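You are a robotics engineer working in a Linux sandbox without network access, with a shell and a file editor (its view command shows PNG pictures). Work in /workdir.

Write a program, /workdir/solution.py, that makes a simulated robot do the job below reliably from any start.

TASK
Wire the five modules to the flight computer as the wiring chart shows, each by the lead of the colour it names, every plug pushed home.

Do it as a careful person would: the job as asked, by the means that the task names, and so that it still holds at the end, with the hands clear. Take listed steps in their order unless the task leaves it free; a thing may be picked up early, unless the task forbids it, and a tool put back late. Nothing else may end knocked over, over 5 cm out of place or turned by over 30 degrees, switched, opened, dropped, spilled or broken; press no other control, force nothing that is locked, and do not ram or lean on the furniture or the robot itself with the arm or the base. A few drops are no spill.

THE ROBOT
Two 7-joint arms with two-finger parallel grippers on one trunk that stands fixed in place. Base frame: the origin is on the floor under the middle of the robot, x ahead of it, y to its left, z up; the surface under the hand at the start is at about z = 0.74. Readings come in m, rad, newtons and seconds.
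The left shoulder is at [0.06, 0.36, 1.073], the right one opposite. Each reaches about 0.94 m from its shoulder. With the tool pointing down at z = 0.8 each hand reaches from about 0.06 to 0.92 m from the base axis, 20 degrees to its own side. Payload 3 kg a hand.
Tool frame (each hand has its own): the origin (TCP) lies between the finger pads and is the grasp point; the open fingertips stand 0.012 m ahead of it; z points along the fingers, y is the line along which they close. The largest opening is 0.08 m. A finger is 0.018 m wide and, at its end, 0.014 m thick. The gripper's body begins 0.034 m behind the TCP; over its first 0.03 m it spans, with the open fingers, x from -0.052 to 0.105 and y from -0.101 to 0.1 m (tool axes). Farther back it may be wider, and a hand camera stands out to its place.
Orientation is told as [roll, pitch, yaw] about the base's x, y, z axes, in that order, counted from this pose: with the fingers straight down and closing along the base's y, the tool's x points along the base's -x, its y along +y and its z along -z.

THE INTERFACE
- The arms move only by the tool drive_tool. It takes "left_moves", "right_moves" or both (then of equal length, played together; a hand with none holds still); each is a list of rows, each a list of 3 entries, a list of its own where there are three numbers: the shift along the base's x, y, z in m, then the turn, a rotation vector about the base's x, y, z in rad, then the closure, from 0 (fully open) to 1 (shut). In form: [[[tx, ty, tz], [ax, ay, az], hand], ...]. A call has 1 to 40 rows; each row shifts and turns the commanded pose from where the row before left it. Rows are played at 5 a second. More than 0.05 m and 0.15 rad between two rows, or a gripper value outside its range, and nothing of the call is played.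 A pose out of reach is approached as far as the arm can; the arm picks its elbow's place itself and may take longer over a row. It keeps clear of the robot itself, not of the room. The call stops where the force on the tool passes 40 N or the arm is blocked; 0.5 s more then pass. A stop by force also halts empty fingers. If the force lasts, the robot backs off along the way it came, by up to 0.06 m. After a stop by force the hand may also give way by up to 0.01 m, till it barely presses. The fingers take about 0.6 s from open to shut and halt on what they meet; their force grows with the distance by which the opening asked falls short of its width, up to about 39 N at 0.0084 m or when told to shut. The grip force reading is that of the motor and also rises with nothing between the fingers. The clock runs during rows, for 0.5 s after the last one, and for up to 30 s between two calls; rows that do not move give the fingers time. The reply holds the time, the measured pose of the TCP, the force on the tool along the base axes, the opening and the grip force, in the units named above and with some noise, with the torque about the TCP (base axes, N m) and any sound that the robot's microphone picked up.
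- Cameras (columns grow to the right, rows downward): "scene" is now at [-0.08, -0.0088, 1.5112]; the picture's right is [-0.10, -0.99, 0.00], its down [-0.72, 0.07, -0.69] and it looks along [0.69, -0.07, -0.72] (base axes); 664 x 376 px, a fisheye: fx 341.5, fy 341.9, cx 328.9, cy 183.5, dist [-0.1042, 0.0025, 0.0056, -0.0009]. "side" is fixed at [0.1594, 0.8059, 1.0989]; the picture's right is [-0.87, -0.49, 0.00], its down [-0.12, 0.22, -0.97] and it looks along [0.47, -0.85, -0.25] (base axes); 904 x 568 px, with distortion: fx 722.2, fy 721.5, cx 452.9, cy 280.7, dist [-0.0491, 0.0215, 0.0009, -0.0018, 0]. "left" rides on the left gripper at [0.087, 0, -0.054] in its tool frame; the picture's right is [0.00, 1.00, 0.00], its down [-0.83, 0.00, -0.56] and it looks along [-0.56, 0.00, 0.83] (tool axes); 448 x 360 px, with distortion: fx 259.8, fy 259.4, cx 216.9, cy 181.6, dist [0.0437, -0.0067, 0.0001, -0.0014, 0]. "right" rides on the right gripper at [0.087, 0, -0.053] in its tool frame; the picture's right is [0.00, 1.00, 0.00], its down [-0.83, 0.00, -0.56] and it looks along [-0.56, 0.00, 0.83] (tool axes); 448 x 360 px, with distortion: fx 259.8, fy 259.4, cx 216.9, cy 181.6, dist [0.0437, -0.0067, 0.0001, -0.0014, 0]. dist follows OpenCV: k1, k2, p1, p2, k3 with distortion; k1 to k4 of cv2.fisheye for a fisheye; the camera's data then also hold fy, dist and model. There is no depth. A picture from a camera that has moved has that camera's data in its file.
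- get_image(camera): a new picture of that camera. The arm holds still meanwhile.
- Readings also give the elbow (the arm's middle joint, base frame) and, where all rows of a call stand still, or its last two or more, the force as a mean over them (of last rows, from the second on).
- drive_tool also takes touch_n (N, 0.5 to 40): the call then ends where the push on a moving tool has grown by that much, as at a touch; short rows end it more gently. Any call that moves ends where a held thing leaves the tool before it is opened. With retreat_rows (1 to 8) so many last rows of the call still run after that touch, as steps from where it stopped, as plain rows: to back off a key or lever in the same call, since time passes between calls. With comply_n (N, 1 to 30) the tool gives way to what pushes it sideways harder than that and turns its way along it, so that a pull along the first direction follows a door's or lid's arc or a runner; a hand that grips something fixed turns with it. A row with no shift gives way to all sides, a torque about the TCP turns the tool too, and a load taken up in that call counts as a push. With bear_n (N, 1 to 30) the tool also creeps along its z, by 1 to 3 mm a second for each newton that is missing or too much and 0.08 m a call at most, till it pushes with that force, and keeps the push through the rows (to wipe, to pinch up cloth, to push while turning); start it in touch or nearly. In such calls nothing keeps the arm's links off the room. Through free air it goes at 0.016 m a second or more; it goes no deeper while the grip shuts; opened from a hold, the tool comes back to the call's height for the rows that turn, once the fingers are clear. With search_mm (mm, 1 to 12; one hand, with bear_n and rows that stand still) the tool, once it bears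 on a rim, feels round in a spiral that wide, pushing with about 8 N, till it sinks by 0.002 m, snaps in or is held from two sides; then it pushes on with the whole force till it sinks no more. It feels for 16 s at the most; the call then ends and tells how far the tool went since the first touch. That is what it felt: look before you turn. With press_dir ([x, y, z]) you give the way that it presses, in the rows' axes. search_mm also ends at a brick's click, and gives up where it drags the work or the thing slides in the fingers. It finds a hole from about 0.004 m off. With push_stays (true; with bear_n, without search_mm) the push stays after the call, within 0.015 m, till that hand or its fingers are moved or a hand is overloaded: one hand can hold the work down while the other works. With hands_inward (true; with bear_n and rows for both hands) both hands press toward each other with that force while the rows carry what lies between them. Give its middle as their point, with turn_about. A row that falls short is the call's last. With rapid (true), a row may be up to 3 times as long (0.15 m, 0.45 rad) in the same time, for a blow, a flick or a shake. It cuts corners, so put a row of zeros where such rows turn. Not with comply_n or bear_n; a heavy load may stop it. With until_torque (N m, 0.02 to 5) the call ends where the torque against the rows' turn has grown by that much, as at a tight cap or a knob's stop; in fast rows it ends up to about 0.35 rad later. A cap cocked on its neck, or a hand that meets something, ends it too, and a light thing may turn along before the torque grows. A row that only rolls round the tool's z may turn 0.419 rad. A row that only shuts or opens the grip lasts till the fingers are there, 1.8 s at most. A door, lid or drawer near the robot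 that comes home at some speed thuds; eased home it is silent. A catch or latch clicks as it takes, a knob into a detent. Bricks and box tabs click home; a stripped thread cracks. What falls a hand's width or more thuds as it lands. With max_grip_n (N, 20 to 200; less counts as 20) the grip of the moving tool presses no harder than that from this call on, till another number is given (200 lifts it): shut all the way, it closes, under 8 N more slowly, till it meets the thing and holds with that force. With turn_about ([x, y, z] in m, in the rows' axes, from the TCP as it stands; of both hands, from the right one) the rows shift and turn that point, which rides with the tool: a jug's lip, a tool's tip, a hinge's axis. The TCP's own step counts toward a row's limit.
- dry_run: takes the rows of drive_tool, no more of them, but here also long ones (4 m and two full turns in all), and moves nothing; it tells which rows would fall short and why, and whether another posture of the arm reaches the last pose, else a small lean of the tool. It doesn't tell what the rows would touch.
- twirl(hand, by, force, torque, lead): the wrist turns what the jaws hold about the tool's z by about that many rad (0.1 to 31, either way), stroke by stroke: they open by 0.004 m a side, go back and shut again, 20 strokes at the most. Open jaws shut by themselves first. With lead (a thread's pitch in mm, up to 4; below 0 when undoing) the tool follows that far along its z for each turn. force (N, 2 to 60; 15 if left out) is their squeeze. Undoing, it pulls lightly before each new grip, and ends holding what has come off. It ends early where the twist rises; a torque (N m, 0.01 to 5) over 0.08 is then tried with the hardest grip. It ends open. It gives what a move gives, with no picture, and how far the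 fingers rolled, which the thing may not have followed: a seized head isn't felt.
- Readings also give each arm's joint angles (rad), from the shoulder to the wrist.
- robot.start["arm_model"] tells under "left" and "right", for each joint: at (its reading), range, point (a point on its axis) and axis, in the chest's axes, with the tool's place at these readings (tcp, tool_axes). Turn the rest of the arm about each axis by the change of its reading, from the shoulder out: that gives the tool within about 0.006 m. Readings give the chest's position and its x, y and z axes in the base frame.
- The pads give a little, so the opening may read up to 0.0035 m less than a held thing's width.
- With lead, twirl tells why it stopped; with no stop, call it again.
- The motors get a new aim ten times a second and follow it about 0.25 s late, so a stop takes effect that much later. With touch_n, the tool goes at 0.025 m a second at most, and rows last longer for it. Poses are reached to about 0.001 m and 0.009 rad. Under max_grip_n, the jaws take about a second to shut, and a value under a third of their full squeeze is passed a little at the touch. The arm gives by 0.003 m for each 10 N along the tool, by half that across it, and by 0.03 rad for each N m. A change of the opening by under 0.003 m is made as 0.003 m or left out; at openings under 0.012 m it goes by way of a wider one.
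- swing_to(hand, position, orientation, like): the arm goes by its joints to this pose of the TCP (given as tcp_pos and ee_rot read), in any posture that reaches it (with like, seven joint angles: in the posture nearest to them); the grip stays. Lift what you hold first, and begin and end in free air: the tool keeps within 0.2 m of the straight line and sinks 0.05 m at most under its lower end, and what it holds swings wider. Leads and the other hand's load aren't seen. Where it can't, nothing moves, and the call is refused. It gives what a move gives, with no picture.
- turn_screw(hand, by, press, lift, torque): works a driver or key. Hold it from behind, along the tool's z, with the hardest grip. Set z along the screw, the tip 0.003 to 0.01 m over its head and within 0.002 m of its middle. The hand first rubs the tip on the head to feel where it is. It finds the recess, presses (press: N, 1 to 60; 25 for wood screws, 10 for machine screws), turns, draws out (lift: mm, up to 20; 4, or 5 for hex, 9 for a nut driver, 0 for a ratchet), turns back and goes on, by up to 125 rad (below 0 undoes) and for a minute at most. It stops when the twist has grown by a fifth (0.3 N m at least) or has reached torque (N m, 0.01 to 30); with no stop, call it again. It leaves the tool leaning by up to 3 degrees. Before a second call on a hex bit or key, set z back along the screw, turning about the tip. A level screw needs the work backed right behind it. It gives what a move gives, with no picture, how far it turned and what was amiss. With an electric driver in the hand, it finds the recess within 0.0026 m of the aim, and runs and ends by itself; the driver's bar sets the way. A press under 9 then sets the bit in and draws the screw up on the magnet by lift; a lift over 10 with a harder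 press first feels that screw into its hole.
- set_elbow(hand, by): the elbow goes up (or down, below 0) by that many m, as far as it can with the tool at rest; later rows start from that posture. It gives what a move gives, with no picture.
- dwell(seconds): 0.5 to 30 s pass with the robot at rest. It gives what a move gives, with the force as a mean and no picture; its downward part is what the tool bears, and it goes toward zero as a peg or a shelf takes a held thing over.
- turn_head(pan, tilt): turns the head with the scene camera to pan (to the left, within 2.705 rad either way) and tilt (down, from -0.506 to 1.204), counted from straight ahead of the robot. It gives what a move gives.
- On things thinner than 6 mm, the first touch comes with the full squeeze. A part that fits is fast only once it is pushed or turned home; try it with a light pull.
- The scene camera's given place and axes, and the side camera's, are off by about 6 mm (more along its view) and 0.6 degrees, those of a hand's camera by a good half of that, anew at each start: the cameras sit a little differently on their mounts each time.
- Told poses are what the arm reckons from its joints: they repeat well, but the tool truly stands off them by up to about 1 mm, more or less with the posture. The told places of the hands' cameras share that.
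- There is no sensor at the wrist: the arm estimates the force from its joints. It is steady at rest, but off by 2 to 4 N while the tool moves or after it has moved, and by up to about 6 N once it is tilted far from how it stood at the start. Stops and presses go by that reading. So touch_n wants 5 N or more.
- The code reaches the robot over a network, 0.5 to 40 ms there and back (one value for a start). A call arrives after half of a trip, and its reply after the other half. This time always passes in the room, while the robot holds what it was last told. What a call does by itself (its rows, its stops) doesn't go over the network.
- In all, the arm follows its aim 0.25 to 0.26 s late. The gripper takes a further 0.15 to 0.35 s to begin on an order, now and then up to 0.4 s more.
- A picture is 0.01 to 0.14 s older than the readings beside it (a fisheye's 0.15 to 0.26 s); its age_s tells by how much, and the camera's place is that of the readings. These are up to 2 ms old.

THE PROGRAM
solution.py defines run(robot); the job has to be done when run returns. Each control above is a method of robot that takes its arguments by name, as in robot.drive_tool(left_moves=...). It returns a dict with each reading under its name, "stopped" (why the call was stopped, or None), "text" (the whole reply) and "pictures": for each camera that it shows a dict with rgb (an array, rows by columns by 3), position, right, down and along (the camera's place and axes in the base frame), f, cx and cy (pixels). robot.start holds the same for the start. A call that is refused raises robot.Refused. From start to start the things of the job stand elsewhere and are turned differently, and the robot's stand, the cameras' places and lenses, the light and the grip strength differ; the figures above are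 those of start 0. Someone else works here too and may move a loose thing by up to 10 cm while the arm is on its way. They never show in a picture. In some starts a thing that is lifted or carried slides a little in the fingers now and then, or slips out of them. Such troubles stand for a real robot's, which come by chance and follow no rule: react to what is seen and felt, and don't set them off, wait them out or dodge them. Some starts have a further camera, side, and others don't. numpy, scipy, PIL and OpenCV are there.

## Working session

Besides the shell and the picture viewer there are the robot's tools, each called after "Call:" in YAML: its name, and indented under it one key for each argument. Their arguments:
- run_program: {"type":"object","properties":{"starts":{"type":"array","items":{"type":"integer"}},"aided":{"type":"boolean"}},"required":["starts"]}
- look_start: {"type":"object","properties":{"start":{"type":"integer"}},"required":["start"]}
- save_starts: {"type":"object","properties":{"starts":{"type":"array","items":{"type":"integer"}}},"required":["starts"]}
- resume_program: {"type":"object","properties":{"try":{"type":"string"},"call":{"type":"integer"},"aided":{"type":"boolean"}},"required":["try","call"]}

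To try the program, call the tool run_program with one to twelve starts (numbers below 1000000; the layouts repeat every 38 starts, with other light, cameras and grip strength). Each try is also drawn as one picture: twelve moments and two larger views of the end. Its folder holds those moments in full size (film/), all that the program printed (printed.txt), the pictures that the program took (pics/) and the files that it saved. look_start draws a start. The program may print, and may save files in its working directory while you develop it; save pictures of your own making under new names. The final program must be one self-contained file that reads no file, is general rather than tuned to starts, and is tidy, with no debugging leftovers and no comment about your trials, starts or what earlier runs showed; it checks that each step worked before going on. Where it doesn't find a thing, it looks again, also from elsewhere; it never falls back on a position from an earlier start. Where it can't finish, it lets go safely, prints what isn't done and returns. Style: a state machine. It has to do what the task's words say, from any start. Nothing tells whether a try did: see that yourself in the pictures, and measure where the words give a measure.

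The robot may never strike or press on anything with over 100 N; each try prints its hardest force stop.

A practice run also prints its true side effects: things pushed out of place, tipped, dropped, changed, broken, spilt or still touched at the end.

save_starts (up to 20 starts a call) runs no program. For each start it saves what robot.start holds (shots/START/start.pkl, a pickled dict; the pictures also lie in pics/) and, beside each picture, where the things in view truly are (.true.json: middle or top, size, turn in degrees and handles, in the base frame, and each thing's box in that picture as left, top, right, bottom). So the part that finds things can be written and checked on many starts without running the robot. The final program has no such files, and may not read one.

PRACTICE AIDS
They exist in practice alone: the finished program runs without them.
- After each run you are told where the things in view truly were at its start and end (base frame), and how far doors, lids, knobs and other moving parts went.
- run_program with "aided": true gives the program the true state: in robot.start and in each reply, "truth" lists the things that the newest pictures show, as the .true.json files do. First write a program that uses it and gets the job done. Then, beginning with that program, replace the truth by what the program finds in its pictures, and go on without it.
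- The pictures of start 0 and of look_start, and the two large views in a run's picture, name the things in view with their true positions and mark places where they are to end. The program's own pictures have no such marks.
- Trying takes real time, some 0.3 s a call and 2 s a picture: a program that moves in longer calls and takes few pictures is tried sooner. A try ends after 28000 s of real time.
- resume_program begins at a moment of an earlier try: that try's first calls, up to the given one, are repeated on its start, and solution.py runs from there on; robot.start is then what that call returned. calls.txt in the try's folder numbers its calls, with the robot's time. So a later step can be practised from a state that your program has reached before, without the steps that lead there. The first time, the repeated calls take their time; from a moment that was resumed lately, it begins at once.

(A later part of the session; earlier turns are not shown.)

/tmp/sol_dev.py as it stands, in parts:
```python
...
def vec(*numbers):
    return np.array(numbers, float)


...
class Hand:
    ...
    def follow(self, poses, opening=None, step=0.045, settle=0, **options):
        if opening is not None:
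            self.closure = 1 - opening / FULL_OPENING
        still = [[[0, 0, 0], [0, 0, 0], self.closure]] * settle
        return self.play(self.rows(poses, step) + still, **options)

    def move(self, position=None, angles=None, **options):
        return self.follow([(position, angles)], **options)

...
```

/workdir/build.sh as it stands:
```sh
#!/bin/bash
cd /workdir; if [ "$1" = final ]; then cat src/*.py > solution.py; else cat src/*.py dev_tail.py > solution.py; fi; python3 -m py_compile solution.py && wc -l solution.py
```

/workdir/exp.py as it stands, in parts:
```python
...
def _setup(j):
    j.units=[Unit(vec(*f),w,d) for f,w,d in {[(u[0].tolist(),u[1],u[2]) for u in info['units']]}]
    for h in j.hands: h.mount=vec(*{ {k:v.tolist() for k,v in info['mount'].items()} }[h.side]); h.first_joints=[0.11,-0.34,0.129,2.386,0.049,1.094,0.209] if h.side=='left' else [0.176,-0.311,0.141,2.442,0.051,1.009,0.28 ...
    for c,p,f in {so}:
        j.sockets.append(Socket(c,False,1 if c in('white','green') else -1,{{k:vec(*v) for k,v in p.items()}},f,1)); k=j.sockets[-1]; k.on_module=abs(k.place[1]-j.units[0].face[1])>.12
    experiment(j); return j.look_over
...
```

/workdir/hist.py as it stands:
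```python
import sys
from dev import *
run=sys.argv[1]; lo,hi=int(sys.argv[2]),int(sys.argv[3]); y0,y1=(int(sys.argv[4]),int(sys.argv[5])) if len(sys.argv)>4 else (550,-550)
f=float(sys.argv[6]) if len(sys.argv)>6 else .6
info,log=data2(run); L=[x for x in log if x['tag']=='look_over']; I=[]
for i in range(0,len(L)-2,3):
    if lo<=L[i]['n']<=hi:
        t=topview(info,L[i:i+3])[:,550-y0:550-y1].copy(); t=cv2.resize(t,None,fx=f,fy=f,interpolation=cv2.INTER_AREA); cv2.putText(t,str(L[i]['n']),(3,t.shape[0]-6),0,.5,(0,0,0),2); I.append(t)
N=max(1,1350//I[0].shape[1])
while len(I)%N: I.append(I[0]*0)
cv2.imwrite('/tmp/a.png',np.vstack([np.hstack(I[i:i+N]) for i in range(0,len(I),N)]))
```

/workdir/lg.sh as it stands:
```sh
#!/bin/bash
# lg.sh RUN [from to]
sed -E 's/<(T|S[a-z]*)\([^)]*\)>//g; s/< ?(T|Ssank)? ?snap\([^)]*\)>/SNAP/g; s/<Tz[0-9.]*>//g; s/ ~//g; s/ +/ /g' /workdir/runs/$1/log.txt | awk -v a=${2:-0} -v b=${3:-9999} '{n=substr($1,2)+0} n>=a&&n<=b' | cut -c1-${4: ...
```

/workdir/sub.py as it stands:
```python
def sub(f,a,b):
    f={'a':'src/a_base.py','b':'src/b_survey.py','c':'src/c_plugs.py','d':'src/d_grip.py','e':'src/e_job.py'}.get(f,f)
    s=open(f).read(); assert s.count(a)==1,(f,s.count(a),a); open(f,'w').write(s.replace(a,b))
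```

Call:
run_program:
  starts: [17,21,5,20,22,23,24,25,27,29,30,31]
  aided: true

```text
start 17: the program ran to its end; ended at 1049 s after 540 calls; force stops 0; side effects: none; picture: runs/043_start17/film.png
truly, at the start (base frame, m): white lead middle [0.658, 0.201, 0.743]; white plug middle [0.629, 0.44, 0.746], turned 8.0 degrees; white plug middle [0.674, -0.039, 0.746], turned -179.0 degrees; green lead middle [0.509, 0.213, 0.743]; green plug middle [0.5, 0.453, 0.746], turned 2.0 degrees; green plug middle [0.518, -0.028, 0.746], turned -178.0 degrees; yellow lead middle [0.653, 0.112, 0.745]; yellow plug middle [0.691, 0.342, 0.746], turned 7.0 degrees; yellow plug middle [0.567, -0.11, 0.746], turned 163.0 degrees; blue lead middle [0.701, -0.103, 0.743]; blue plug middle [0.69, 0.14, 0.747], turned 2.0 degrees; blue plug middle [0.711, -0.345, 0.747], turned -177.0 degrees; red lead middle [0.602, 0.028, 0.743]; red plug middle [0.583, 0.268, 0.746], turned 2.0 degrees; red plug middle [0.604, -0.211, 0.746], turned 172.0 degrees; wiring chart middle [0.904, 0.02, 0.885], turned -88.0 degrees
truly, at the end (base frame, m): white lead middle [0.61, 0.259, 0.754]; white plug middle [0.72, 0.385, 0.774], turned -90.0 degrees; white plug middle [0.72, 0.129, 0.774], turned -90.0 degrees; green lead middle [0.606, 0.155, 0.756]; green plug middle [0.72, 0.275, 0.774], turned -90.0 degrees; green plug middle [0.72, 0.041, 0.774], turned -90.0 degrees; yellow lead middle [0.613, 0.033, 0.756]; yellow plug middle [0.72, 0.173, 0.774], turned -90.0 degrees; yellow plug middle [0.72, -0.105, 0.774], turned -90.0 degrees; blue lead middle [0.616, -0.063, 0.756]; blue plug middle [0.722, 0.085, 0.774], turned -90.0 degrees; blue plug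 middle [0.722, -0.205, 0.774], turned -90.0 degrees; red lead middle [0.619, -0.152, 0.754]; red plug middle [0.721, -0.003, 0.774], turned -90.0 degrees; red plug middle [0.721, -0.305, 0.774], turned -90.0 degrees
All five modules are wired.
t 1049 {'look_over': 20, 'put_down': 7, 'push_home': 10, 'recover': 1, 'drag': 1, 'check_all': 1}

start 21: the program ran to its end; ended at 972 s after 516 calls; force stops 0; side effects: none; picture: runs/043_start21/film.png
truly, at the start (base frame, m): white lead middle [0.581, 0.106, 0.743]; white plug middle [0.572, 0.346, 0.746], turned 4.0 degrees; white plug middle [0.561, -0.132, 0.747], turned 170.0 degrees; green lead middle [0.415, 0.167, 0.743]; green plug middle [0.433, 0.407, 0.746], turned -4.0 degrees; green plug middle [0.396, -0.073, 0.746], turned 175.0 degrees; yellow lead middle [0.557, 0.022, 0.744]; yellow plug middle [0.608, 0.255, 0.746], turned -4.0 degrees; yellow plug middle [0.506, -0.212, 0.746], turned 170.0 degrees; blue lead middle [0.57, -0.081, 0.744]; blue plug middle [0.489, 0.141, 0.747], turned 34.0 degrees; blue plug middle [0.586, -0.321, 0.747], turned 179.0 degrees; red lead middle [0.436, -0.045, 0.743]; red plug middle [0.46, 0.194, 0.746], turned -6.0 degrees; red plug middle [0.411, -0.285, 0.746], turned 174.0 degrees; wiring chart middle [0.801, 0.022, 0.885], turned -90.0 degrees
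truly, at the end (base frame, m): white lead middle [0.523, 0.273, 0.753]; white plug middle [0.62, 0.385, 0.774], turned -90.0 degrees; white plug middle [0.62, 0.129, 0.774], turned -90.0 degrees; green lead middle [0.506, 0.159, 0.754]; green plug middle [0.621, 0.275, 0.774], turned -90.0 degrees; green plug middle [0.62, 0.041, 0.774], turned -90.0 degrees; yellow lead middle [0.515, 0.028, 0.754]; yellow plug middle [0.62, 0.173, 0.774], turned -90.0 degrees; yellow plug middle [0.62, -0.105, 0.774], turned -90.0 degrees; blue lead middle [0.516, -0.064, 0.755]; blue plug middle [0.623, 0.085, 0.774], turned -90.0 degrees; blue plug middle [0.623, -0.205, 0.774], turned -90.0 degrees; red lead middle [0.519, -0.151, 0.756]; red plug middle [0.621, -0.003, 0.774], turned -90.0 degrees; red plug middle [0.621, -0.305, 0.774], turned -90.0 degrees
All five modules are wired.
t 972 {'look_over': 19, 'put_down': 7, 'rake': 1, 'push_home': 10, 'check_all': 1}

start 5: the program ran to its end; ended at 1412 s after 706 calls; force stops 0; side effects: none; picture: runs/043_start5/film.png
truly, at the start (base frame, m): white lead middle [0.586, 0.143, 0.743]; white plug middle [0.608, 0.383, 0.746], turned -2.0 degrees; white plug middle [0.54, -0.092, 0.746], turned 164.0 degrees; green lead middle [0.511, 0.18, 0.743]; green plug middle [0.549, 0.418, 0.746], turned -9.0 degrees; green plug middle [0.472, -0.057, 0.746], turned 171.0 degrees; yellow lead middle [0.611, -0.012, 0.744]; yellow plug middle [0.561, 0.216, 0.746], turned -3.0 degrees; yellow plug middle [0.636, -0.24, 0.746], turned 163.0 degrees; blue lead middle [0.578, -0.124, 0.744]; blue plug middle [0.607, 0.115, 0.748], turned -6.0 degrees; blue plug middle [0.542, -0.361, 0.747], turned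 171.0 degrees; red lead middle [0.616, -0.032, 0.744]; red plug middle [0.648, 0.205, 0.746], turned -6.0 degrees; red plug middle [0.576, -0.269, 0.746], turned 175.0 degrees; wiring chart middle [0.851, -0.01, 0.885], turned -90.0 degrees
truly, at the end (base frame, m): white lead middle [0.559, 0.207, 0.755]; white plug middle [0.67, 0.335, 0.775], turned -90.0 degrees; white plug middle [0.67, 0.079, 0.774], turned -91.0 degrees; green lead middle [0.555, 0.111, 0.756]; green plug middle [0.67, 0.225, 0.775], turned -90.0 degrees; green plug middle [0.67, -0.008, 0.774], turned -90.0 degrees; yellow lead middle [0.568, -0.023, 0.754]; yellow plug middle [0.67, 0.124, 0.774], turned -91.0 degrees; yellow plug middle [0.671, -0.155, 0.774], turned -90.0 degrees; blue lead middle [0.565, -0.111, 0.756]; blue plug middle [0.672, 0.035, 0.774], turned -90.0 degrees; blue plug middle [0.673, -0.255, 0.774], turned -90.0 degrees; red lead middle [0.568, -0.202, 0.755]; red plug middle [0.671, -0.053, 0.774], turned -89.0 degrees; red plug middle [0.671, -0.355, 0.774], turned -90.0 degrees
All five modules are wired.
t 1412 {'look_over': 26, 'put_down': 14, 'rake': 1, 'push_home': 12, 'recover': 2, 'check_all': 1}

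start 20: the program ran to its end; ended at 1127 s after 592 calls; force stops 0; side effects: none; picture: runs/043_start20/film.png
truly, at the start (base frame, m): white lead middle [0.547, 0.258, 0.743]; white plug middle [0.536, 0.496, 0.746], turned 7.0 degrees; white plug middle [0.593, 0.026, 0.746], turned -167.0 degrees; green lead middle [0.438, 0.183, 0.743]; green plug middle [0.473, 0.42, 0.746], turned -8.0 degrees; green plug middle [0.404, -0.053, 0.746], turned 178.0 degrees; yellow lead middle [0.541, 0.027, 0.743]; yellow plug middle [0.489, 0.254, 0.746], turned 0.0 degrees; yellow plug middle [0.586, -0.199, 0.746], turned 168.0 degrees; blue lead middle [0.564, 0.035, 0.745]; blue plug middle [0.623, 0.268, 0.747], turned -9.0 degrees; blue plug middle [0.514, -0.199, 0.747], turned 176.0 degrees; red lead middle [0.426, -0.071, 0.744]; red plug middle [0.406, 0.166, 0.746], turned 0.0 degrees; red plug middle [0.436, -0.311, 0.746], turned -176.0 degrees; wiring chart middle [0.803, 0.022, 0.885], turned -89.0 degrees
truly, at the end (base frame, m): white lead middle [0.509, 0.258, 0.755]; white plug middle [0.62, 0.385, 0.775], turned -90.0 degrees; white plug middle [0.62, 0.129, 0.773], turned -90.0 degrees; green lead middle [0.525, 0.12, 0.758]; green plug middle [0.62, 0.275, 0.774], turned -90.0 degrees; green plug middle [0.62, 0.041, 0.774], turned -88.0 degrees; yellow lead middle [0.513, 0.032, 0.756]; yellow plug middle [0.62, 0.173, 0.774], turned -90.0 degrees; yellow plug middle [0.621, -0.105, 0.774], turned -90.0 degrees; blue lead middle [0.52, -0.065, 0.752]; blue plug middle [0.622, 0.085, 0.774], turned -90.0 degrees; blue plug middle [0.623, -0.205, 0.774], turned -90.0 degrees; red lead middle [0.524, -0.138, 0.755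]; red plug middle [0.621, -0.003, 0.774], turned -90.0 degrees; red plug middle [0.621, -0.305, 0.774], turned -90.0 degrees
All five modules are wired.
t 1127 {'look_over': 22, 'put_down': 10, 'rake': 1, 'push_home': 10, 'check_all': 1}

start 22: the program ran to its end; ended at 1282 s after 667 calls; force stops 1, the hardest at 40 N; side effects: none; picture: runs/043_start22/film.png
truly, at the start (base frame, m): white lead middle [0.69, 0.193, 0.743]; white plug middle [0.658, 0.429, 0.746], turned 0.0 degrees; white plug middle [0.685, -0.04, 0.746], turned 159.0 degrees; green lead middle [0.532, 0.155, 0.743]; green plug middle [0.553, 0.395, 0.746], turned -5.0 degrees; green plug middle [0.51, -0.084, 0.746], turned 175.0 degrees; yellow lead middle [0.594, -0.093, 0.743]; yellow plug middle [0.588, 0.148, 0.746], turned 1.0 degrees; yellow plug middle [0.6, -0.333, 0.746], turned -179.0 degrees; blue lead middle [0.649, 0.038, 0.743]; blue plug middle [0.695, 0.276, 0.747], turned -11.0 degrees; blue plug middle [0.617, -0.203, 0.747], turned 174.0 degrees; red lead middle [0.651, -0.139, 0.743]; red plug middle [0.68, 0.1, 0.746], turned -10.0 degrees; red plug middle [0.649, -0.379, 0.746], turned -178.0 degrees; wiring chart middle [0.901, 0.04, 0.885], turned -90.0 degrees
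truly, at the end (base frame, m): white lead middle [0.609, 0.259, 0.755]; white plug middle [0.72, 0.385, 0.774], turned -90.0 degrees; white plug middle [0.72, 0.13, 0.774], turned -92.0 degrees; green lead middle [0.606, 0.158, 0.754]; green plug middle [0.721, 0.275, 0.774], turned -90.0 degrees; green plug middle [0.72, 0.041, 0.774], turned -90.0 degrees; yellow lead middle [0.616, 0.019, 0.758]; yellow plug middle [0.72, 0.172, 0.774], turned -88.0 degrees; yellow plug middle [0.72, -0.105, 0.775], turned -90.0 degrees; blue lead middle [0.618, -0.049, 0.756]; blue plug middle [0.722, 0.085, 0.774], turned -90.0 degrees; blue plug middle [0.722, -0.205, 0.774], turned -90.0 degrees; red lead middle [0.619, -0.152, 0.754]; red plug middle [0.721, -0.003, 0.774], turned -90.0 degrees; red plug middle [0.721, -0.305, 0.774], turned -90.0 degrees
All five modules are wired.
t 1282 {'look_over': 26, 'put_down': 12, 'push_home': 10, 'dangle': 1, 'drag': 2, 'check_all': 1}

start 23: the program ran to its end; ended at 995 s after 509 calls; force stops 0; side effects: none; picture: runs/043_start23/film.png
truly, at the start (base frame, m): white lead middle [0.522, 0.101, 0.743]; white plug middle [0.538, 0.341, 0.746], turned -4.0 degrees; white plug middle [0.505, -0.139, 0.746], turned 176.0 degrees; green lead middle [0.401, 0.045, 0.743]; green plug middle [0.424, 0.284, 0.746], turned -5.0 degrees; green plug middle [0.379, -0.195, 0.746], turned 175.0 degrees; yellow lead middle [0.59, 0.065, 0.743]; yellow plug middle [0.577, 0.305, 0.746], turned 3.0 degrees; yellow plug middle [0.602, -0.175, 0.746], turned -177.0 degrees; blue lead middle [0.556, -0.041, 0.743]; blue plug middle [0.549, 0.201, 0.747], turned 2.0 degrees; blue plug middle [0.563, -0.284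, 0.747], turned -178.0 degrees; red lead middle [0.461, 0.014, 0.743]; red plug middle [0.492, 0.252, 0.746], turned -7.0 degrees; red plug middle [0.431, -0.225, 0.746], turned 173.0 degrees; wiring chart middle [0.801, -0.025, 0.885], turned -92.0 degrees
truly, at the end (base frame, m): white lead middle [0.51, 0.207, 0.755]; white plug middle [0.62, 0.335, 0.774], turned -90.0 degrees; white plug middle [0.62, 0.079, 0.774], turned -90.0 degrees; green lead middle [0.506, 0.106, 0.755]; green plug middle [0.62, 0.225, 0.775], turned -89.0 degrees; green plug middle [0.62, -0.009, 0.774], turned -90.0 degrees; yellow lead middle [0.513, -0.015, 0.756]; yellow plug middle [0.62, 0.123, 0.774], turned -90.0 degrees; yellow plug middle [0.62, -0.155, 0.775], turned -90.0 degrees; blue lead middle [0.517, -0.115, 0.755]; blue plug middle [0.622, 0.035, 0.774], turned -90.0 degrees; blue plug middle [0.623, -0.255, 0.774], turned -90.0 degrees; red lead middle [0.519, -0.201, 0.756]; red plug middle [0.621, -0.053, 0.774], turned -90.0 degrees; red plug middle [0.621, -0.355, 0.773], turned -90.0 degrees
All five modules are wired.
t 995 {'look_over': 18, 'put_down': 6, 'rake': 1, 'push_home': 10, 'check_all': 1}

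start 24: the program ran to its end; ended at 1174 s after 615 calls; force stops 0; side effects: none; picture: runs/043_start24/film.png
truly, at the start (base frame, m): white lead middle [0.639, 0.065, 0.744]; white plug middle [0.587, 0.3, 0.746], turned 16.0 degrees; white plug middle [0.697, -0.166, 0.746], turned -168.0 degrees; green lead middle [0.507, 0.124, 0.743]; green plug middle [0.513, 0.364, 0.746], turned -1.0 degrees; green plug middle [0.501, -0.117, 0.746], turned 179.0 degrees; yellow lead middle [0.666, 0.063, 0.743]; yellow plug middle [0.696, 0.301, 0.746], turned -11.0 degrees; yellow plug middle [0.624, -0.173, 0.746], turned 167.0 degrees; blue lead middle [0.616, -0.082, 0.744]; blue plug middle [0.648, 0.156, 0.748], turned -11.0 degrees; blue plug middle [0.6, -0.322, 0.747], turned 172.0 degrees; red lead middle [0.539, 0.043, 0.743]; red plug middle [0.542, 0.284, 0.746], turned -1.0 degrees; red plug middle [0.536, -0.197, 0.746], turned 179.0 degrees
truly, at the end (base frame, m): white lead middle [0.625, 0.224, 0.756]; white plug middle [0.72, 0.385, 0.775], turned -89.0 degrees; white plug middle [0.72, 0.129, 0.774], turned -90.0 degrees; green lead middle [0.606, 0.155, 0.756]; green plug middle [0.72, 0.275, 0.774], turned -90.0 degrees; green plug middle [0.72, 0.041, 0.774], turned -90.0 degrees; yellow lead middle [0.618, 0.029, 0.752]; yellow plug middle [0.72, 0.173, 0.774], turned -90.0 degrees; yellow plug middle [0.72, -0.105, 0.774], turned -90.0 degrees; blue lead middle [0.633, -0.027, 0.761]; blue plug middle [0.721, 0.085, 0.774], turned -90.0 degrees; blue plug middle [0.722, -0.204, 0.774], turned -90.0 degrees; red lead middle [0.619, -0.151, 0.756]; red plug middle [0.721, -0.003, 0.774], turned -90.0 degrees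; red plug middle [0.721, -0.305, 0.774], turned -90.0 degrees
All five modules are wired.
t 1174 {'look_over': 23, 'put_down': 11, 'push_home': 11, 'drag': 1, 'recover': 1, 'check_all': 1}

start 25: the program ran to its end; ended at 1461 s after 746 calls; force stops 3, the hardest at 40 N; side effects: none; picture: runs/043_start25/film.png
truly, at the start (base frame, m): white lead middle [0.565, 0.208, 0.743]; white plug middle [0.553, 0.449, 0.746], turned 3.0 degrees; white plug middle [0.577, -0.032, 0.746], turned -177.0 degrees; green lead middle [0.412, 0.139, 0.743]; green plug middle [0.415, 0.379, 0.746], turned -1.0 degrees; green plug middle [0.408, -0.102, 0.746], turned 179.0 degrees; yellow lead middle [0.492, -0.045, 0.744]; yellow plug middle [0.475, 0.194, 0.746], turned 4.0 degrees; yellow plug middle [0.512, -0.285, 0.746], turned -175.0 degrees; blue lead middle [0.596, 0.045, 0.743]; blue plug middle [0.589, 0.287, 0.747], turned 2.0 degrees; blue plug middle [0.602, -0.198, 0.747], turned -178.0 degrees; red lead middle [0.502, -0.146, 0.743]; red plug middle [0.538, 0.091, 0.746], turned -8.0 degrees; red plug middle [0.462, -0.383, 0.746], turned 174.0 degrees; wiring chart middle [0.805, 0.018, 0.885], turned -89.0 degrees
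truly, at the end (base frame, m): white lead middle [0.509, 0.257, 0.754]; white plug middle [0.62, 0.385, 0.773], turned -90.0 degrees; white plug middle [0.62, 0.129, 0.774], turned -91.0 degrees; green lead middle [0.506, 0.157, 0.755]; green plug middle [0.62, 0.275, 0.775], turned -90.0 degrees; green plug middle [0.62, 0.041, 0.774], turned -91.0 degrees; yellow lead middle [0.515, 0.021, 0.757]; yellow plug middle [0.62, 0.173, 0.774], turned -89.0 degrees; yellow plug middle [0.621, -0.105, 0.774], turned -90.0 degrees; blue lead middle [0.518, -0.05, 0.755]; blue plug middle [0.622, 0.085, 0.774], turned -91.0 degrees; blue plug middle [0.623, -0.205, 0.774], turned -90.0 degrees; red lead middle [0.519, -0.154, 0.754]; red plug middle [0.621, -0.003, 0.774], turned -90.0 degrees; red plug middle [0.621, -0.305, 0.774], turned -90.0 degrees
All five modules are wired.
t 1461 {'look_over': 30, 'put_down': 14, 'rake': 1, 'push_home': 11, 'drag': 4, 'recover': 2, 'check_all': 1}

start 27: the program ran to its end; ended at 1460 s after 747 calls; force stops 1, the hardest at 40 N; side effects: none; picture: runs/043_start27/film.png
truly, at the start (base frame, m): white lead middle [0.535, 0.163, 0.743]; white plug middle [0.547, 0.404, 0.746], turned -3.0 degrees; white plug middle [0.524, -0.077, 0.746], turned 177.0 degrees; green lead middle [0.445, 0.062, 0.743]; green plug middle [0.48, 0.3, 0.746], turned -8.0 degrees; green plug middle [0.41, -0.176, 0.746], turned 172.0 degrees; yellow lead middle [0.567, -0.016, 0.744]; yellow plug middle [0.555, 0.224, 0.746], turned 3.0 degrees; yellow plug middle [0.575, -0.257, 0.746], turned -179.0 degrees; blue lead middle [0.558, -0.155, 0.743]; blue plug middle [0.589, 0.08, 0.747], turned 7.0 degrees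; blue plug middle [0.53, -0.393, 0.747], turned 178.0 degrees; red lead middle [0.454, -0.009, 0.743]; red plug middle [0.492, 0.229, 0.746], turned -9.0 degrees; red plug middle [0.416, -0.246, 0.746], turned 171.0 degrees; wiring chart middle [0.804, 0.008, 0.885], turned -91.0 degrees
truly, at the end (base frame, m): white lead middle [0.509, 0.205, 0.754]; white plug middle [0.62, 0.335, 0.774], turned -90.0 degrees; white plug middle [0.619, 0.078, 0.772], turned -88.0 degrees; green lead middle [0.506, 0.108, 0.754]; green plug middle [0.62, 0.225, 0.774], turned -90.0 degrees; green plug middle [0.62, -0.009, 0.774], turned -90.0 degrees; yellow lead middle [0.517, -0.035, 0.757]; yellow plug middle [0.62, 0.123, 0.773], turned -90.0 degrees; yellow plug middle [0.62, -0.155, 0.775], turned -90.0 degrees; blue lead middle [0.517, -0.096, 0.754]; blue plug middle [0.622, 0.035, 0.774], turned -91.0 degrees; blue plug middle [0.622, -0.255, 0.773], turned -90.0 degrees; red lead middle [0.519, -0.2, 0.753]; red plug middle [0.62, -0.053, 0.773], turned -90.0 degrees; red plug middle [0.621, -0.355, 0.773], turned -90.0 degrees
All five modules are wired.
t 1460 {'look_over': 28, 'put_down': 10, 'rake': 1, 'push_home': 11, 'drag': 3, 'check_all': 3, 'recover': 1}

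start 29: the program ran to its end; ended at 1234 s after 632 calls; force stops 0; side effects: none; picture: runs/043_start29/film.png
truly, at the start (base frame, m): white lead middle [0.624, 0.09, 0.743]; white plug middle [0.601, 0.33, 0.746], turned 5.0 degrees; white plug middle [0.647, -0.149, 0.746], turned -174.0 degrees; green lead middle [0.473, 0.007, 0.743]; green plug middle [0.487, 0.247, 0.746], turned -3.0 degrees; green plug middle [0.458, -0.233, 0.746], turned 177.0 degrees; yellow lead middle [0.609, -0.052, 0.744]; yellow plug middle [0.635, 0.187, 0.746], turned -9.0 degrees; yellow plug middle [0.572, -0.29, 0.748], turned 168.0 degrees; blue lead middle [0.585, -0.072, 0.744]; blue plug middle [0.537, 0.166, 0.747], turned 11.0 degrees; blue plug middle [0.636, -0.308, 0.747], turned -168.0 degrees; red lead middle [0.548, -0.161, 0.743]; red plug middle [0.503, 0.075, 0.746], turned 11.0 degrees; red plug middle [0.592, -0.397, 0.746], turned -171.0 degrees; wiring chart middle [0.856, -0.098, 0.885], turned -89.0 degrees
truly, at the end (base frame, m): white lead middle [0.572, 0.178, 0.753]; white plug middle [0.67, 0.285, 0.774], turned -90.0 degrees; white plug middle [0.67, 0.029, 0.774], turned -90.0 degrees; green lead middle [0.556, 0.057, 0.754]; green plug middle [0.67, 0.175, 0.774], turned -90.0 degrees; green plug middle [0.67, -0.059, 0.774], turned -90.0 degrees; yellow lead middle [0.566, -0.077, 0.754]; yellow plug middle [0.67, 0.073, 0.774], turned -89.0 degrees; yellow plug middle [0.669, -0.205, 0.775], turned -89.0 degrees; blue lead middle [0.564, -0.168, 0.755]; blue plug middle [0.67, -0.016, 0.774], turned -86.0 degrees; blue plug middle [0.673, -0.305, 0.774], turned -90.0 degrees; red lead middle [0.568,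 -0.25, 0.756]; red plug middle [0.671, -0.103, 0.774], turned -90.0 degrees; red plug middle [0.67, -0.405, 0.774], turned -91.0 degrees
All five modules are wired.
t 1234 {'look_over': 23, 'put_down': 10, 'recover': 3, 'push_home': 11, 'drag': 1, 'check_all': 1}

start 30: the program ran to its end; ended at 1708 s after 852 calls; force stops 3, the hardest at 47 N; side effects: none; picture: runs/043_start30/film.png
truly, at the start (base frame, m): white lead middle [0.727, 0.095, 0.743]; white plug middle [0.7, 0.334, 0.746], turned 6.0 degrees; white plug middle [0.753, -0.144, 0.746], turned -174.0 degrees; green lead middle [0.558, 0.151, 0.743]; green plug middle [0.579, 0.39, 0.746], turned -5.0 degrees; green plug middle [0.538, -0.089, 0.746], turned 175.0 degrees; yellow lead middle [0.63, -0.1, 0.743]; yellow plug middle [0.629, 0.141, 0.746], turned -5.0 degrees; yellow plug middle [0.636, -0.34, 0.746], turned -179.0 degrees; blue lead middle [0.654, 0.011, 0.743]; blue plug middle [0.63, 0.253, 0.747], turned 5.0 degrees; blue plug middle [0.671, -0.23, 0.747], turned -175.0 degrees; red lead middle [0.561, -0.128, 0.743]; red plug middle [0.592, 0.111, 0.746], turned -7.0 degrees; red plug middle [0.53, -0.366, 0.746], turned 173.0 degrees
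truly, at the end (base frame, m): white lead middle [0.659, 0.207, 0.755]; white plug middle [0.77, 0.335, 0.775], turned -90.0 degrees; white plug middle [0.77, 0.079, 0.774], turned -90.0 degrees; green lead middle [0.656, 0.107, 0.754]; green plug middle [0.77, 0.225, 0.774], turned -90.0 degrees; green plug middle [0.77, -0.009, 0.774], turned -90.0 degrees; yellow lead middle [0.666, -0.026, 0.756]; yellow plug middle [0.77, 0.123, 0.774], turned -90.0 degrees; yellow plug middle [0.77, -0.155, 0.775], turned -90.0 degrees; blue lead middle [0.672, -0.108, 0.754]; blue plug middle [0.772, 0.035, 0.774], turned -90.0 degrees; blue plug middle [0.773, -0.254, 0.774], turned -90.0 degrees; red lead middle [0.669, -0.2, 0.755]; red plug middle [0.771, -0.053, 0.774], turned -90.0 degrees; red plug middle [0.771, -0.355, 0.774], turned -90.0 degrees
All five modules are wired.
t 1708 {'look_over': 33, 'put_down': 17, 'push_home': 12, 'recover': 2, 'drag': 5, 'check_all': 2}

start 31: the program ran to its end; ended at 1094 s after 557 calls; force stops 0; side effects: none; picture: runs/043_start31/film.png
truly, at the start (base frame, m): white lead middle [0.548, 0.092, 0.743]; white plug middle [0.515, 0.328, 0.746], turned 9.0 degrees; white plug middle [0.513, -0.137, 0.747], turned 153.0 degrees; green lead middle [0.407, 0.071, 0.743]; green plug middle [0.401, 0.312, 0.746], turned 1.0 degrees; green plug middle [0.413, -0.169, 0.746], turned -179.0 degrees; yellow lead middle [0.585, 0.018, 0.743]; yellow plug middle [0.59, 0.259, 0.746], turned -1.0 degrees; yellow plug middle [0.581, -0.222, 0.746], turned 179.0 degrees; blue lead middle [0.524, -0.051, 0.743]; blue plug middle [0.473, 0.185, 0.747], turned 8.0 degrees; blue plug middle [0.559, -0.288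, 0.747], turned -179.0 degrees; red lead middle [0.461, -0.019, 0.743]; red plug middle [0.43, 0.22, 0.746], turned 7.0 degrees; red plug middle [0.492, -0.258, 0.746], turned -173.0 degrees; wiring chart middle [0.803, 0.02, 0.885], turned -88.0 degrees
truly, at the end (base frame, m): white lead middle [0.51, 0.258, 0.753]; white plug middle [0.62, 0.385, 0.774], turned -90.0 degrees; white plug middle [0.62, 0.129, 0.774], turned -90.0 degrees; green lead middle [0.506, 0.157, 0.754]; green plug middle [0.62, 0.275, 0.774], turned -90.0 degrees; green plug middle [0.62, 0.041, 0.774], turned -90.0 degrees; yellow lead middle [0.516, 0.03, 0.757]; yellow plug middle [0.62, 0.173, 0.775], turned -89.0 degrees; yellow plug middle [0.62, -0.105, 0.774], turned -90.0 degrees; blue lead middle [0.518, -0.07, 0.754]; blue plug middle [0.622, 0.085, 0.774], turned -90.0 degrees; blue plug middle [0.623, -0.205, 0.774], turned -90.0 degrees; red lead middle [0.519, -0.15, 0.755]; red plug middle [0.621, -0.003, 0.774], turned -90.0 degrees; red plug middle [0.621, -0.305, 0.773], turned -90.0 degrees
All five modules are wired.
t 1094 {'look_over': 20, 'put_down': 8, 'rake': 1, 'push_home': 11, 'recover': 1, 'check_all': 1}
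```

```bash
cd /workdir; cp -r src src_v5; for s in 30 27 25; do echo "== $s"; ./lg.sh 043_start$s 0 9999 170 | grep -v '| gD\? *\(held[^ ]* [^ ]* [^ ]*\)\? *SNAP *$' | grep -v 'OUT.*| gD\? | PUT_DOWN *$'; done; for s in 5 22 24 29 31 17; do echo "== $s"; ./lg.sh 043_start$s 0 9999 170 | grep '!!\|DANGLE\|force\|CHECK.*/'; done
```

```text
== 30
survey (784.3 36.2 773.5)
c168 white M OUT D84 y298 l(-2 -2 96) | g lean-5 | PUT_DOWN 
c189 white C D52 y-45 l(0 2 -78) | g lean10 op-0.2 | PUT_DOWN 
c210 white C D138 y-24 l(2 1 -89) | gD held(1.0 -0.4 -2.0)t15 !!white plug did not go home | PUT_DOWN 
c367 yellow C D145 y-139 l(-6 -0 78) | g lean10 snag5 op-0.2 | PUT_DOWN 
c440 yellow M D171 y-328 r(-7 -1 -96) snag10 | DRAG 
c456 yellow M D169 y-313 r(-8 -2 -95) snag13 | DRAG <the force on the tool z24.2>
c472 yellow M D159 y-310 r(3 -2 -90) snag15 | DRAG <the force on the tool z24.2>
c488 yellow M D159 y-307 r(-5 -2 -89) | g lean10 al-5 snag12 | PUT_DOWN 
c510 yellow M D125 y-271 r(-10 -0 -81) | g lean10 al-5 snag5 | PUT_DOWN 
c532 yellow M D150 y-270 r(-3 -2 -87) | gD al10 snag1 | PUT_DOWN 
c554 yellow M D162 y-271 r(-7 -1 -88) | gD al16 | PUT_DOWN
c576 yellow M D182 y-262 r(-5 -2 -91) | gD al16 | PUT_DOWN
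c597 yellow M D139 y-235 sc0.62 r(-1 -2 -74) sc0.60 snag18 | DRAG 
c613 yellow M D141 y-247 sc0.61 r(-2 -2 -74) sc0.59 snag20 | DRAG 
c629 yellow M D171 y-280 r(-2 -2 -82) sc0.61 | g tilt al20 snag1 | PUT_DOWN
c650 yellow M D139 y-256 r(-5 -1 -80) | gD al20 snag1 | PUT_DOWN 
c672 yellow M D163 y-264 r(-2 -3 -85) | g snag1 <the force on the tool (7.4 -0.3 11.8)> !!yellow plug did not go home | PUT_DOWN 
c727 blue M D78 y-367 r(0 -2 -71) | g lean5 | PUT_DOWN 
c798 CHECK r+ b+ y+ r+ g+ b+ w1.6/0.73/0 y+ g1.8/0.58/-0 w+ | PUSH_AGAIN 
c828 CHECK r+ b+ y+ r+ g+ b+ w+ y+ g+ w+
All five modules are wired.
== 27
survey (634.5 33.8 774.8)
c127 yellow M OUT D66 y-292 r(-2 2 -79) | RAKE
c143 yellow M OUT D89 y-294 r(1 -3 -90) | g lean5 | PUT_DOWN 
c188 white M OUT D92 y250 l(-0 -1 89) | g lean-5 | PUT_DOWN 
c313 blue C D70 y-151 r(-2 -2 77) err(-1.6 -3.2 0.5) | g lean-10 | PUT_DOWN 
c361 yellow C D114 y-184 r(-10 -0 68) | gD al20 snag1 | PUT_DOWN 
c411 red C D186 y-147 r(-2 -7 89) | g al-20 | PUT_DOWN
c459 blue M PARK D163 y-147 r(14 -0 -96) sc0.56 snag22 | DRAG <the force on the tool z27.6>
c475 blue M PARK D160 y-147 r(13 -0 -95) sc0.60 | gD snag23 | PUT_DOWN < popz74.6>
c497 CHECK r- b- y- r2.6/0.54/-2 g1.8/0.59/-1 b+ w+ y- g+ w+ | PUSH_AGAIN 
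c529 CHECK r- b- y- r1.5/0.57/0 g+ b+ w+ y25.0/0.27/23 g+ w+
c551 yellow C D33 y68 l(31 33 42) top24 | DRAG 
c566 yellow C D33 y69 l(4 24 41) top17 | g lean-10 tilt al2 snag31 !!fingers meet something beside op6.4
c582 yellow C D35 y71 l(-0 25 41) top14 | DRAG 
c598 yellow C D62 y75 l(-6 7 25) top6 | g lean-5 | PUT_DOWN 
c644 yellow M D236 y-292 r(1 -11 -87) top13 | gD al-5 SNAP
c724 CHECK r+ b+ y+ r2.3/0.57/-1 g1.6/0.61/-1 b+ w+ y+ g+ w+
All five modules are wired.
== 25
survey (633.9 85.0 772.6)
c124 blue M OUT D32 y-281 r(-2 -0 -90) | RAKE
c140 blue M OUT D74 y-278 r(2 -0 -103) | g lean10 | PUT_DOWN 
c185 white M OUT D83 y277 l(2 -1 88) | g lean-5 | PUT_DOWN 
c208 blue C PARK D80 y-1 l(1 3 64) top4 | g lean-5 | PUT_DOWN 
c229 white C D80 y-50 l(-1 -0 -69) | g lean5 al-12 | PUT_DOWN 
c302 blue C D136 y4 l(-5 0 104) sc0.62 snag13 | DRAG 
c318 blue C D163 y5 l(-3 -0 108) | gD back | PUT_DOWN 
c363 green M D225 y340 l(0 -4 97) | gD held(0.6 -0.7 -0.5)t-4 SNAP <the force on the tool (7.3 -1.5 10.4)>
c413 red C D125 y-148 r(-1 0 84) | g lean10 snag1 | PUT_DOWN 
c460 yellow C D154 y-101 l(-4 -0 87) sc0.56 snag11 | DRAG <the force on the tool z24.4>
c476 yellow C D153 y-103 l(-7 -2 88) | g lean5 | PUT_DOWN <the held thing left thz49.6> !!plug was held back or slipped 
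c495 yellow C D153 y-100 l(-3 -4 86) | g al-12 | PUT_DOWN
c543 yellow M D153 y-334 r(10 0 -89) snag12 | DRAG 
c560 yellow M D153 y-322 r(11 -1 -90) snag19 | DRAG <the force on the tool z24.4>
c576 yellow M D152 y-322 r(10 -1 -89) | g lean10 al-20 snag18 | PUT_DOWN 
c598 yellow M D126 y-277 r(-3 -2 -89) | gD held(0.6 -0.6 -7.9)t14 !!yellow plug did not go home | PUT_DOWN 
c653 blue M D60 y-325 r(1 -2 -58) | g lean5 tilt al-5 | PUT_DOWN 
c723 CHECK r+ b+ y+ r+ g+ b+ w1.8/0.81/-1 y+ g+ w+
All five modules are wired.
== 5
c306 green C D207 y-47 l(2 -4 -97) | gD held(0.4 1.3 -1.0)t-5 !!green plug did not go home | PUT_DOWN 
c362 green M D188 y347 l(5 -4 85) | gD held(0.2 1.2 -1.0)t-4 !!green plug did not go home | PUT_DOWN 
c682 CHECK r+ b+ y+ r+ g+ b+ w1.6/0.82/-1 y+ g+ w+
== 22
c283 blue C D139 y5 l(90 0 93) sc0.58 | DANGLE <the force on the tool z25.0>
== 24
c462 red C D198 y-136 r(-1 -3 91) | gD op0.9 held(2.5 -0.3 1.5)t-1 !!red plug did not go home | PUT_DOWN
c592 CHECK r+ b+ y+ r+ g+ b1.7/0.60/0 w+ y+ g+ w+
== 29
c128 blue M OUT D51 y-294 r(0 -0 -72) | g lean10 tilt al-20 !!fingers shut on nothing op-13.1
c219 yellow C D84 y-4 l(2 8 64) top5 | g lean-5 | PUT_DOWN <the held thing left thz42.2> !!plug was held back or slipped 
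c309 white C D139 y-33 l(5 3 -116) top5 | g held(0.5 0.4 3.2)t-6 !!white plug did not go home | PUT_DOWN
== 31
c208 white C D140 y-49 l(-4 3 -106) top6 | g held(0.7 -0.2 -0.5)t-8 !!white plug did not go home | PUT_DOWN 
== 17
c363 red C D141 y-137 r(-5 -0 84) sc0.56 | g lean10 al-12 snag8 !!fingers shut on nothing op-10.3
```

```bash
cd /workdir && python3 hist.py 043_start30 415 700 130 -480 .55; cp /tmp/a.png /tmp/h1.png;  python3 hist.py 043_start27 310 560 130 -480 .55; python3 -c "
import cv2,numpy as np
cv2.imwrite('/tmp/a.png',np.vstack([cv2.imread('/tmp/h1.png'),cv2.imread('/tmp/a.png')]))"; ./lg.sh 043_start27 330 480
```

```text
c336 blue C D138 y34 l(-0 1 88) | gD SNAP
c361 yellow C D114 y-184 r(-10 -0 68) | gD al20 snag1 | PUT_DOWN 
c385 yellow C D140 y110 l(5 5 87) top4 | gD SNAP
c411 red C D186 y-147 r(-2 -7 89) | g al-20 | PUT_DOWN
c432 red C D124 y-54 r(-1 10 78) top5 | gD SNAP
c459 blue M PARK D163 y-147 r(14 -0 -96) sc0.56 snag22 | DRAG <the force on the tool z27.6>
c475 blue M PARK D160 y-147 r(13 -0 -95) sc0.60 | gD snag23 | PUT_DOWN < popz74.6>
```

View /tmp/a.png

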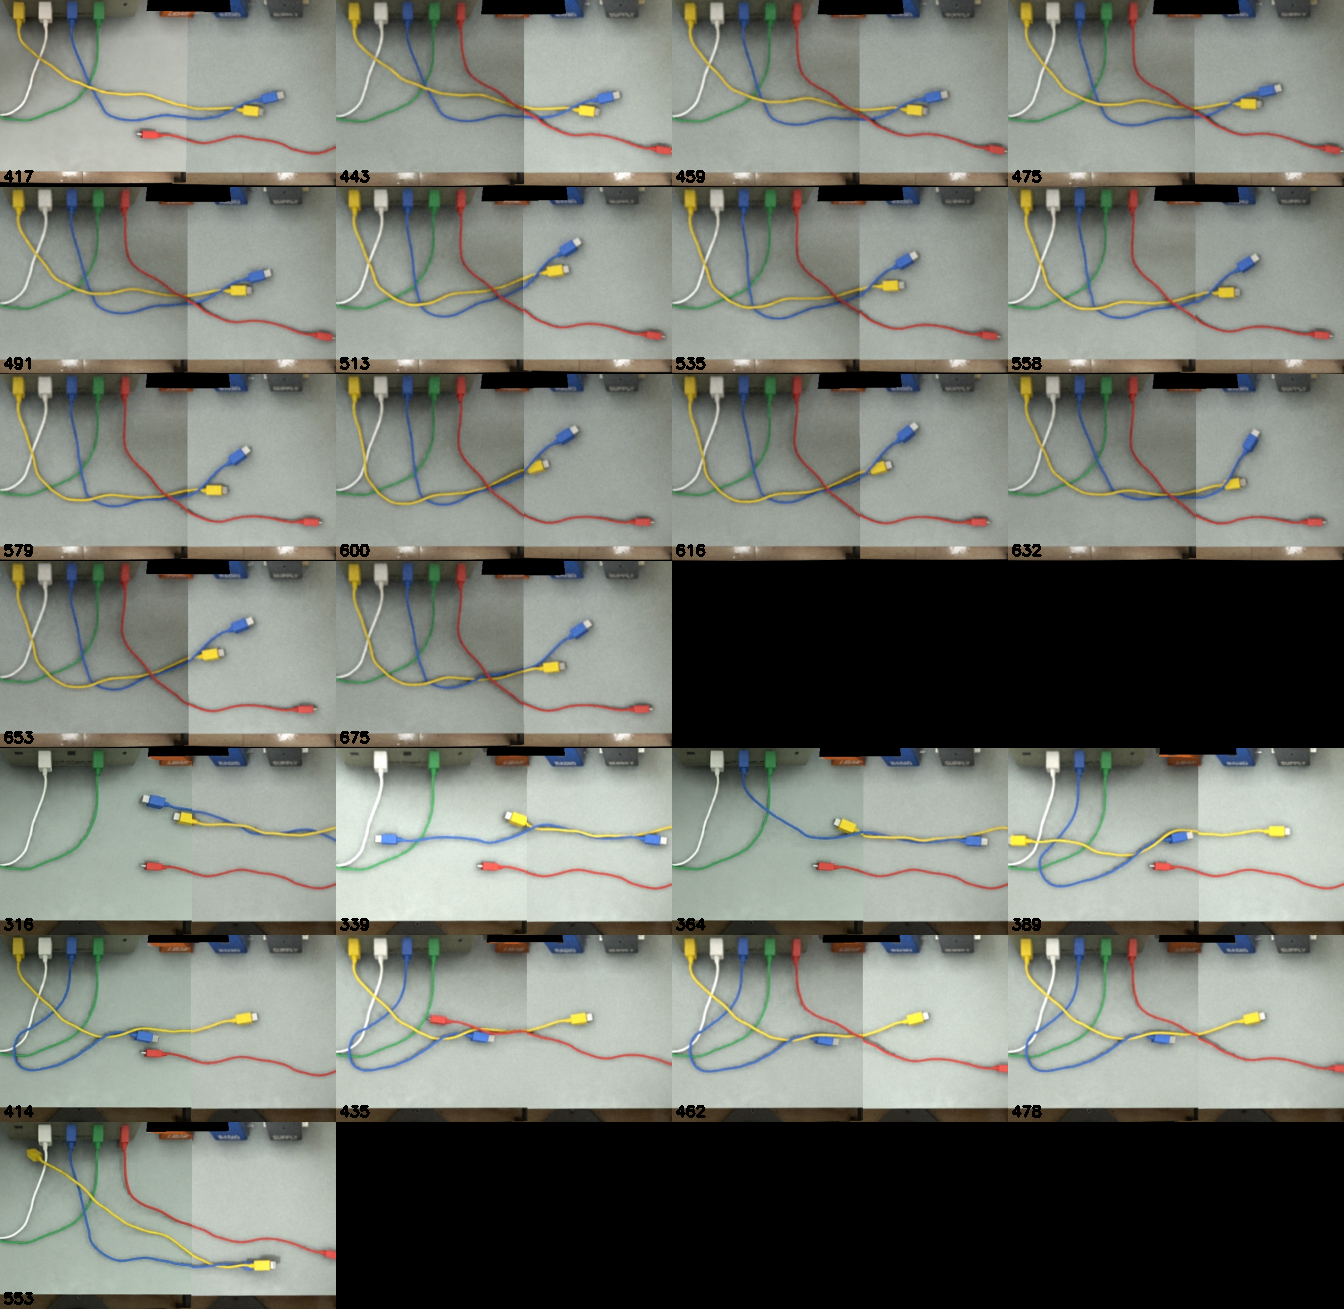

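```bash
cd /workdir && python3 exp.py 043_start30 456 "
def experiment(j):
    global MOST_ERRANDS
    MOST_ERRANDS=1; j.check_all=lambda:None
    for s in j.sockets:
        if s.colour=='yellow' and s.on_module: s.tries=2
    d=j.robot.r.drive_tool
    def dd(**k):
        o=d(**k)
        if j.robot.tag=='drag': builtins.print(k.get('touch_n'),np.round(o['right_tcp_pos'],4),o['right_contact_force'],o['right_torque'],(o['stopped'] or '')[:200])
        return o
    j.robot.r=type('R',(),dict(drive_tool=staticmethod(dd),get_image=staticmethod(j.robot.r.get_image),swing_to=staticmethod(j.robot.r.swing_to)))
"
```

```text
(no output)
```

Call:
resume_program:
  try: "043_start30"
  call: 456
  aided: true

```text
start 30: the program ran to its end; ended at 921 s after 0 calls; force stops 0; side effects: none; picture: runs/044_start30/film.png
truly, at the start (base frame, m): white lead middle [0.727, 0.095, 0.743]; white plug middle [0.7, 0.334, 0.746], turned 6.0 degrees; white plug middle [0.753, -0.144, 0.746], turned -174.0 degrees; green lead middle [0.558, 0.151, 0.743]; green plug middle [0.579, 0.39, 0.746], turned -5.0 degrees; green plug middle [0.538, -0.089, 0.746], turned 175.0 degrees; yellow lead middle [0.63, -0.1, 0.743]; yellow plug middle [0.629, 0.141, 0.746], turned -5.0 degrees; yellow plug middle [0.636, -0.34, 0.746], turned -179.0 degrees; blue lead middle [0.654, 0.011, 0.743]; blue plug middle [0.63, 0.253, 0.747], turned 5.0 degrees; blue plug middle [0.671, -0.23, 0.747], turned -175.0 degrees; red lead middle [0.561, -0.128, 0.743]; red plug middle [0.592, 0.111, 0.746], turned -7.0 degrees; red plug middle [0.53, -0.366, 0.746], turned 173.0 degrees
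truly, at the end (base frame, m): white lead middle [0.659, 0.207, 0.755]; white plug middle [0.77, 0.335, 0.775], turned -90.0 degrees; white plug middle [0.77, 0.079, 0.774], turned -90.0 degrees; green lead middle [0.656, 0.107, 0.755]; green plug middle [0.769, 0.226, 0.775], turned -91.0 degrees; green plug middle [0.77, -0.009, 0.774], turned -90.0 degrees; yellow lead middle [0.648, -0.043, 0.752]; yellow plug middle [0.77, 0.123, 0.774], turned -90.0 degrees; yellow plug middle [0.615, -0.276, 0.746], turned 174.0 degrees; blue lead middle [0.63, -0.092, 0.75]; blue plug middle [0.772, 0.035, 0.774], turned -90.0 degrees; blue plug middle [0.638, -0.312, 0.748], turned -168.0 degrees; red lead middle [0.616, -0.199, 0.75]; red plug middle [0.771, -0.053, 0.773], turned -90.0 degrees; red plug middle [0.543, -0.424, 0.746], turned 171.0 degrees; wiring chart middle [0.957, -0.004, 0.885], turned -89.0 degrees
All five modules are wired.
t 0 {'look_over': 1}

All five modules are wired.
```

```bash
cd /workdir && sed -i 's/p.items()}},f,1))/p.items()}},filled=f,tries=1))/' exp.py && sed -i 's/in p.items()},f,1))/in p.items()},filled=f,tries=1))/' solution.py && grep -c "filled=f,tries=1" solution.py exp.py
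```

```text
solution.py:1
exp.py:1
```

Call:
resume_program:
  try: "043_start30"
  call: 456
  aided: true

```text
start 30: the program ran to its end; ended at 956 s after 17 calls; force stops 1, the hardest at 40 N; side effects: none; picture: runs/045_start30/film.png
truly, at the start (base frame, m): white lead middle [0.727, 0.095, 0.743]; white plug middle [0.7, 0.334, 0.746], turned 6.0 degrees; white plug middle [0.753, -0.144, 0.746], turned -174.0 degrees; green lead middle [0.558, 0.151, 0.743]; green plug middle [0.579, 0.39, 0.746], turned -5.0 degrees; green plug middle [0.538, -0.089, 0.746], turned 175.0 degrees; yellow lead middle [0.63, -0.1, 0.743]; yellow plug middle [0.629, 0.141, 0.746], turned -5.0 degrees; yellow plug middle [0.636, -0.34, 0.746], turned -179.0 degrees; blue lead middle [0.654, 0.011, 0.743]; blue plug middle [0.63, 0.253, 0.747], turned 5.0 degrees; blue plug middle [0.671, -0.23, 0.747], turned -175.0 degrees; red lead middle [0.561, -0.128, 0.743]; red plug middle [0.592, 0.111, 0.746], turned -7.0 degrees; red plug middle [0.53, -0.366, 0.746], turned 173.0 degrees
truly, at the end (base frame, m): white lead middle [0.659, 0.207, 0.755]; white plug middle [0.77, 0.335, 0.775], turned -90.0 degrees; white plug middle [0.77, 0.079, 0.774], turned -90.0 degrees; green lead middle [0.656, 0.107, 0.755]; green plug middle [0.769, 0.226, 0.775], turned -91.0 degrees; green plug middle [0.77, -0.009, 0.774], turned -90.0 degrees; yellow lead middle [0.647, -0.043, 0.752]; yellow plug middle [0.77, 0.123, 0.774], turned -90.0 degrees; yellow plug middle [0.618, -0.276, 0.746], turned 175.0 degrees; blue lead middle [0.63, -0.092, 0.75]; blue plug middle [0.772, 0.035, 0.774], turned -90.0 degrees; blue plug middle [0.64, -0.311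, 0.748], turned -170.0 degrees; red lead middle [0.616, -0.199, 0.75]; red plug middle [0.771, -0.053, 0.773], turned -90.0 degrees; red plug middle [0.543, -0.424, 0.746], turned 171.0 degrees; wiring chart middle [0.957, -0.004, 0.885], turned -89.0 degrees
None [ 0.6096 -0.2751  0.784 ] [0.2, 1.7, -0.2] [-0.24, -0.11, -0.11] 
5 [ 0.6104 -0.2752  0.7642] [-1.3, 0.4, 0.8] [-0.08, -0.21, -0.07] stopped in row 13 (right hand): the force on the tool changed by as much as was asked; the commanded pose now lies on the row's line, as far along as the tool got
25 [ 0.6143 -0.2731  0.7644] [-1.0, 1.1, -0.5] [-0.25, -0.14, -0.14] stopped in row 4 (right hand): the force on the tool passed its limit at 40 N (the readings are from after the stop); the commanded pose is now the measured one
None [ 0.6144 -0.2732  0.8036] [-0.3, 1.5, -1.8] [-0.23, -0.05, -0.29] 
Not done: the red lead is not plugged into its module; the blue lead is not plugged into its module; the yellow lead is not plugged into its module
t 956 {'look_over': 2, 'drag': 1}

c0 yellow M D169 y-313 r(-7 -1 -95) snag13 | DRAG <Tz24.2> <the force on the tool z24.4>
Not done: the red lead is not plugged into its module; the blue lead is not plugged into its module; the yellow lead is not plugged into its module
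```

```bash
cd /workdir && python3 - <<'E'
from sub import sub
sub('e','''        pressed = hand.position - vec(0, 0, 0.002)
        hand.follow([(pressed, None), (pressed + 0.045 * way, None)], step=0.004, touch_n=25)
''','''        hand.move(hand.position + 0.045 * way, step=0.003, bear_n=6, press_dir=[0, 0, -1])
''')
E
python3 exp.py 043_start30 456 "
def experiment(j):
    global MOST_ERRANDS
    MOST_ERRANDS=5; j.check_all=lambda:None; j.decide=lambda:j.drag
    for s in j.sockets:
        if s.colour=='yellow' and s.on_module: s.tries=2
"
```

```text
(no output)
```

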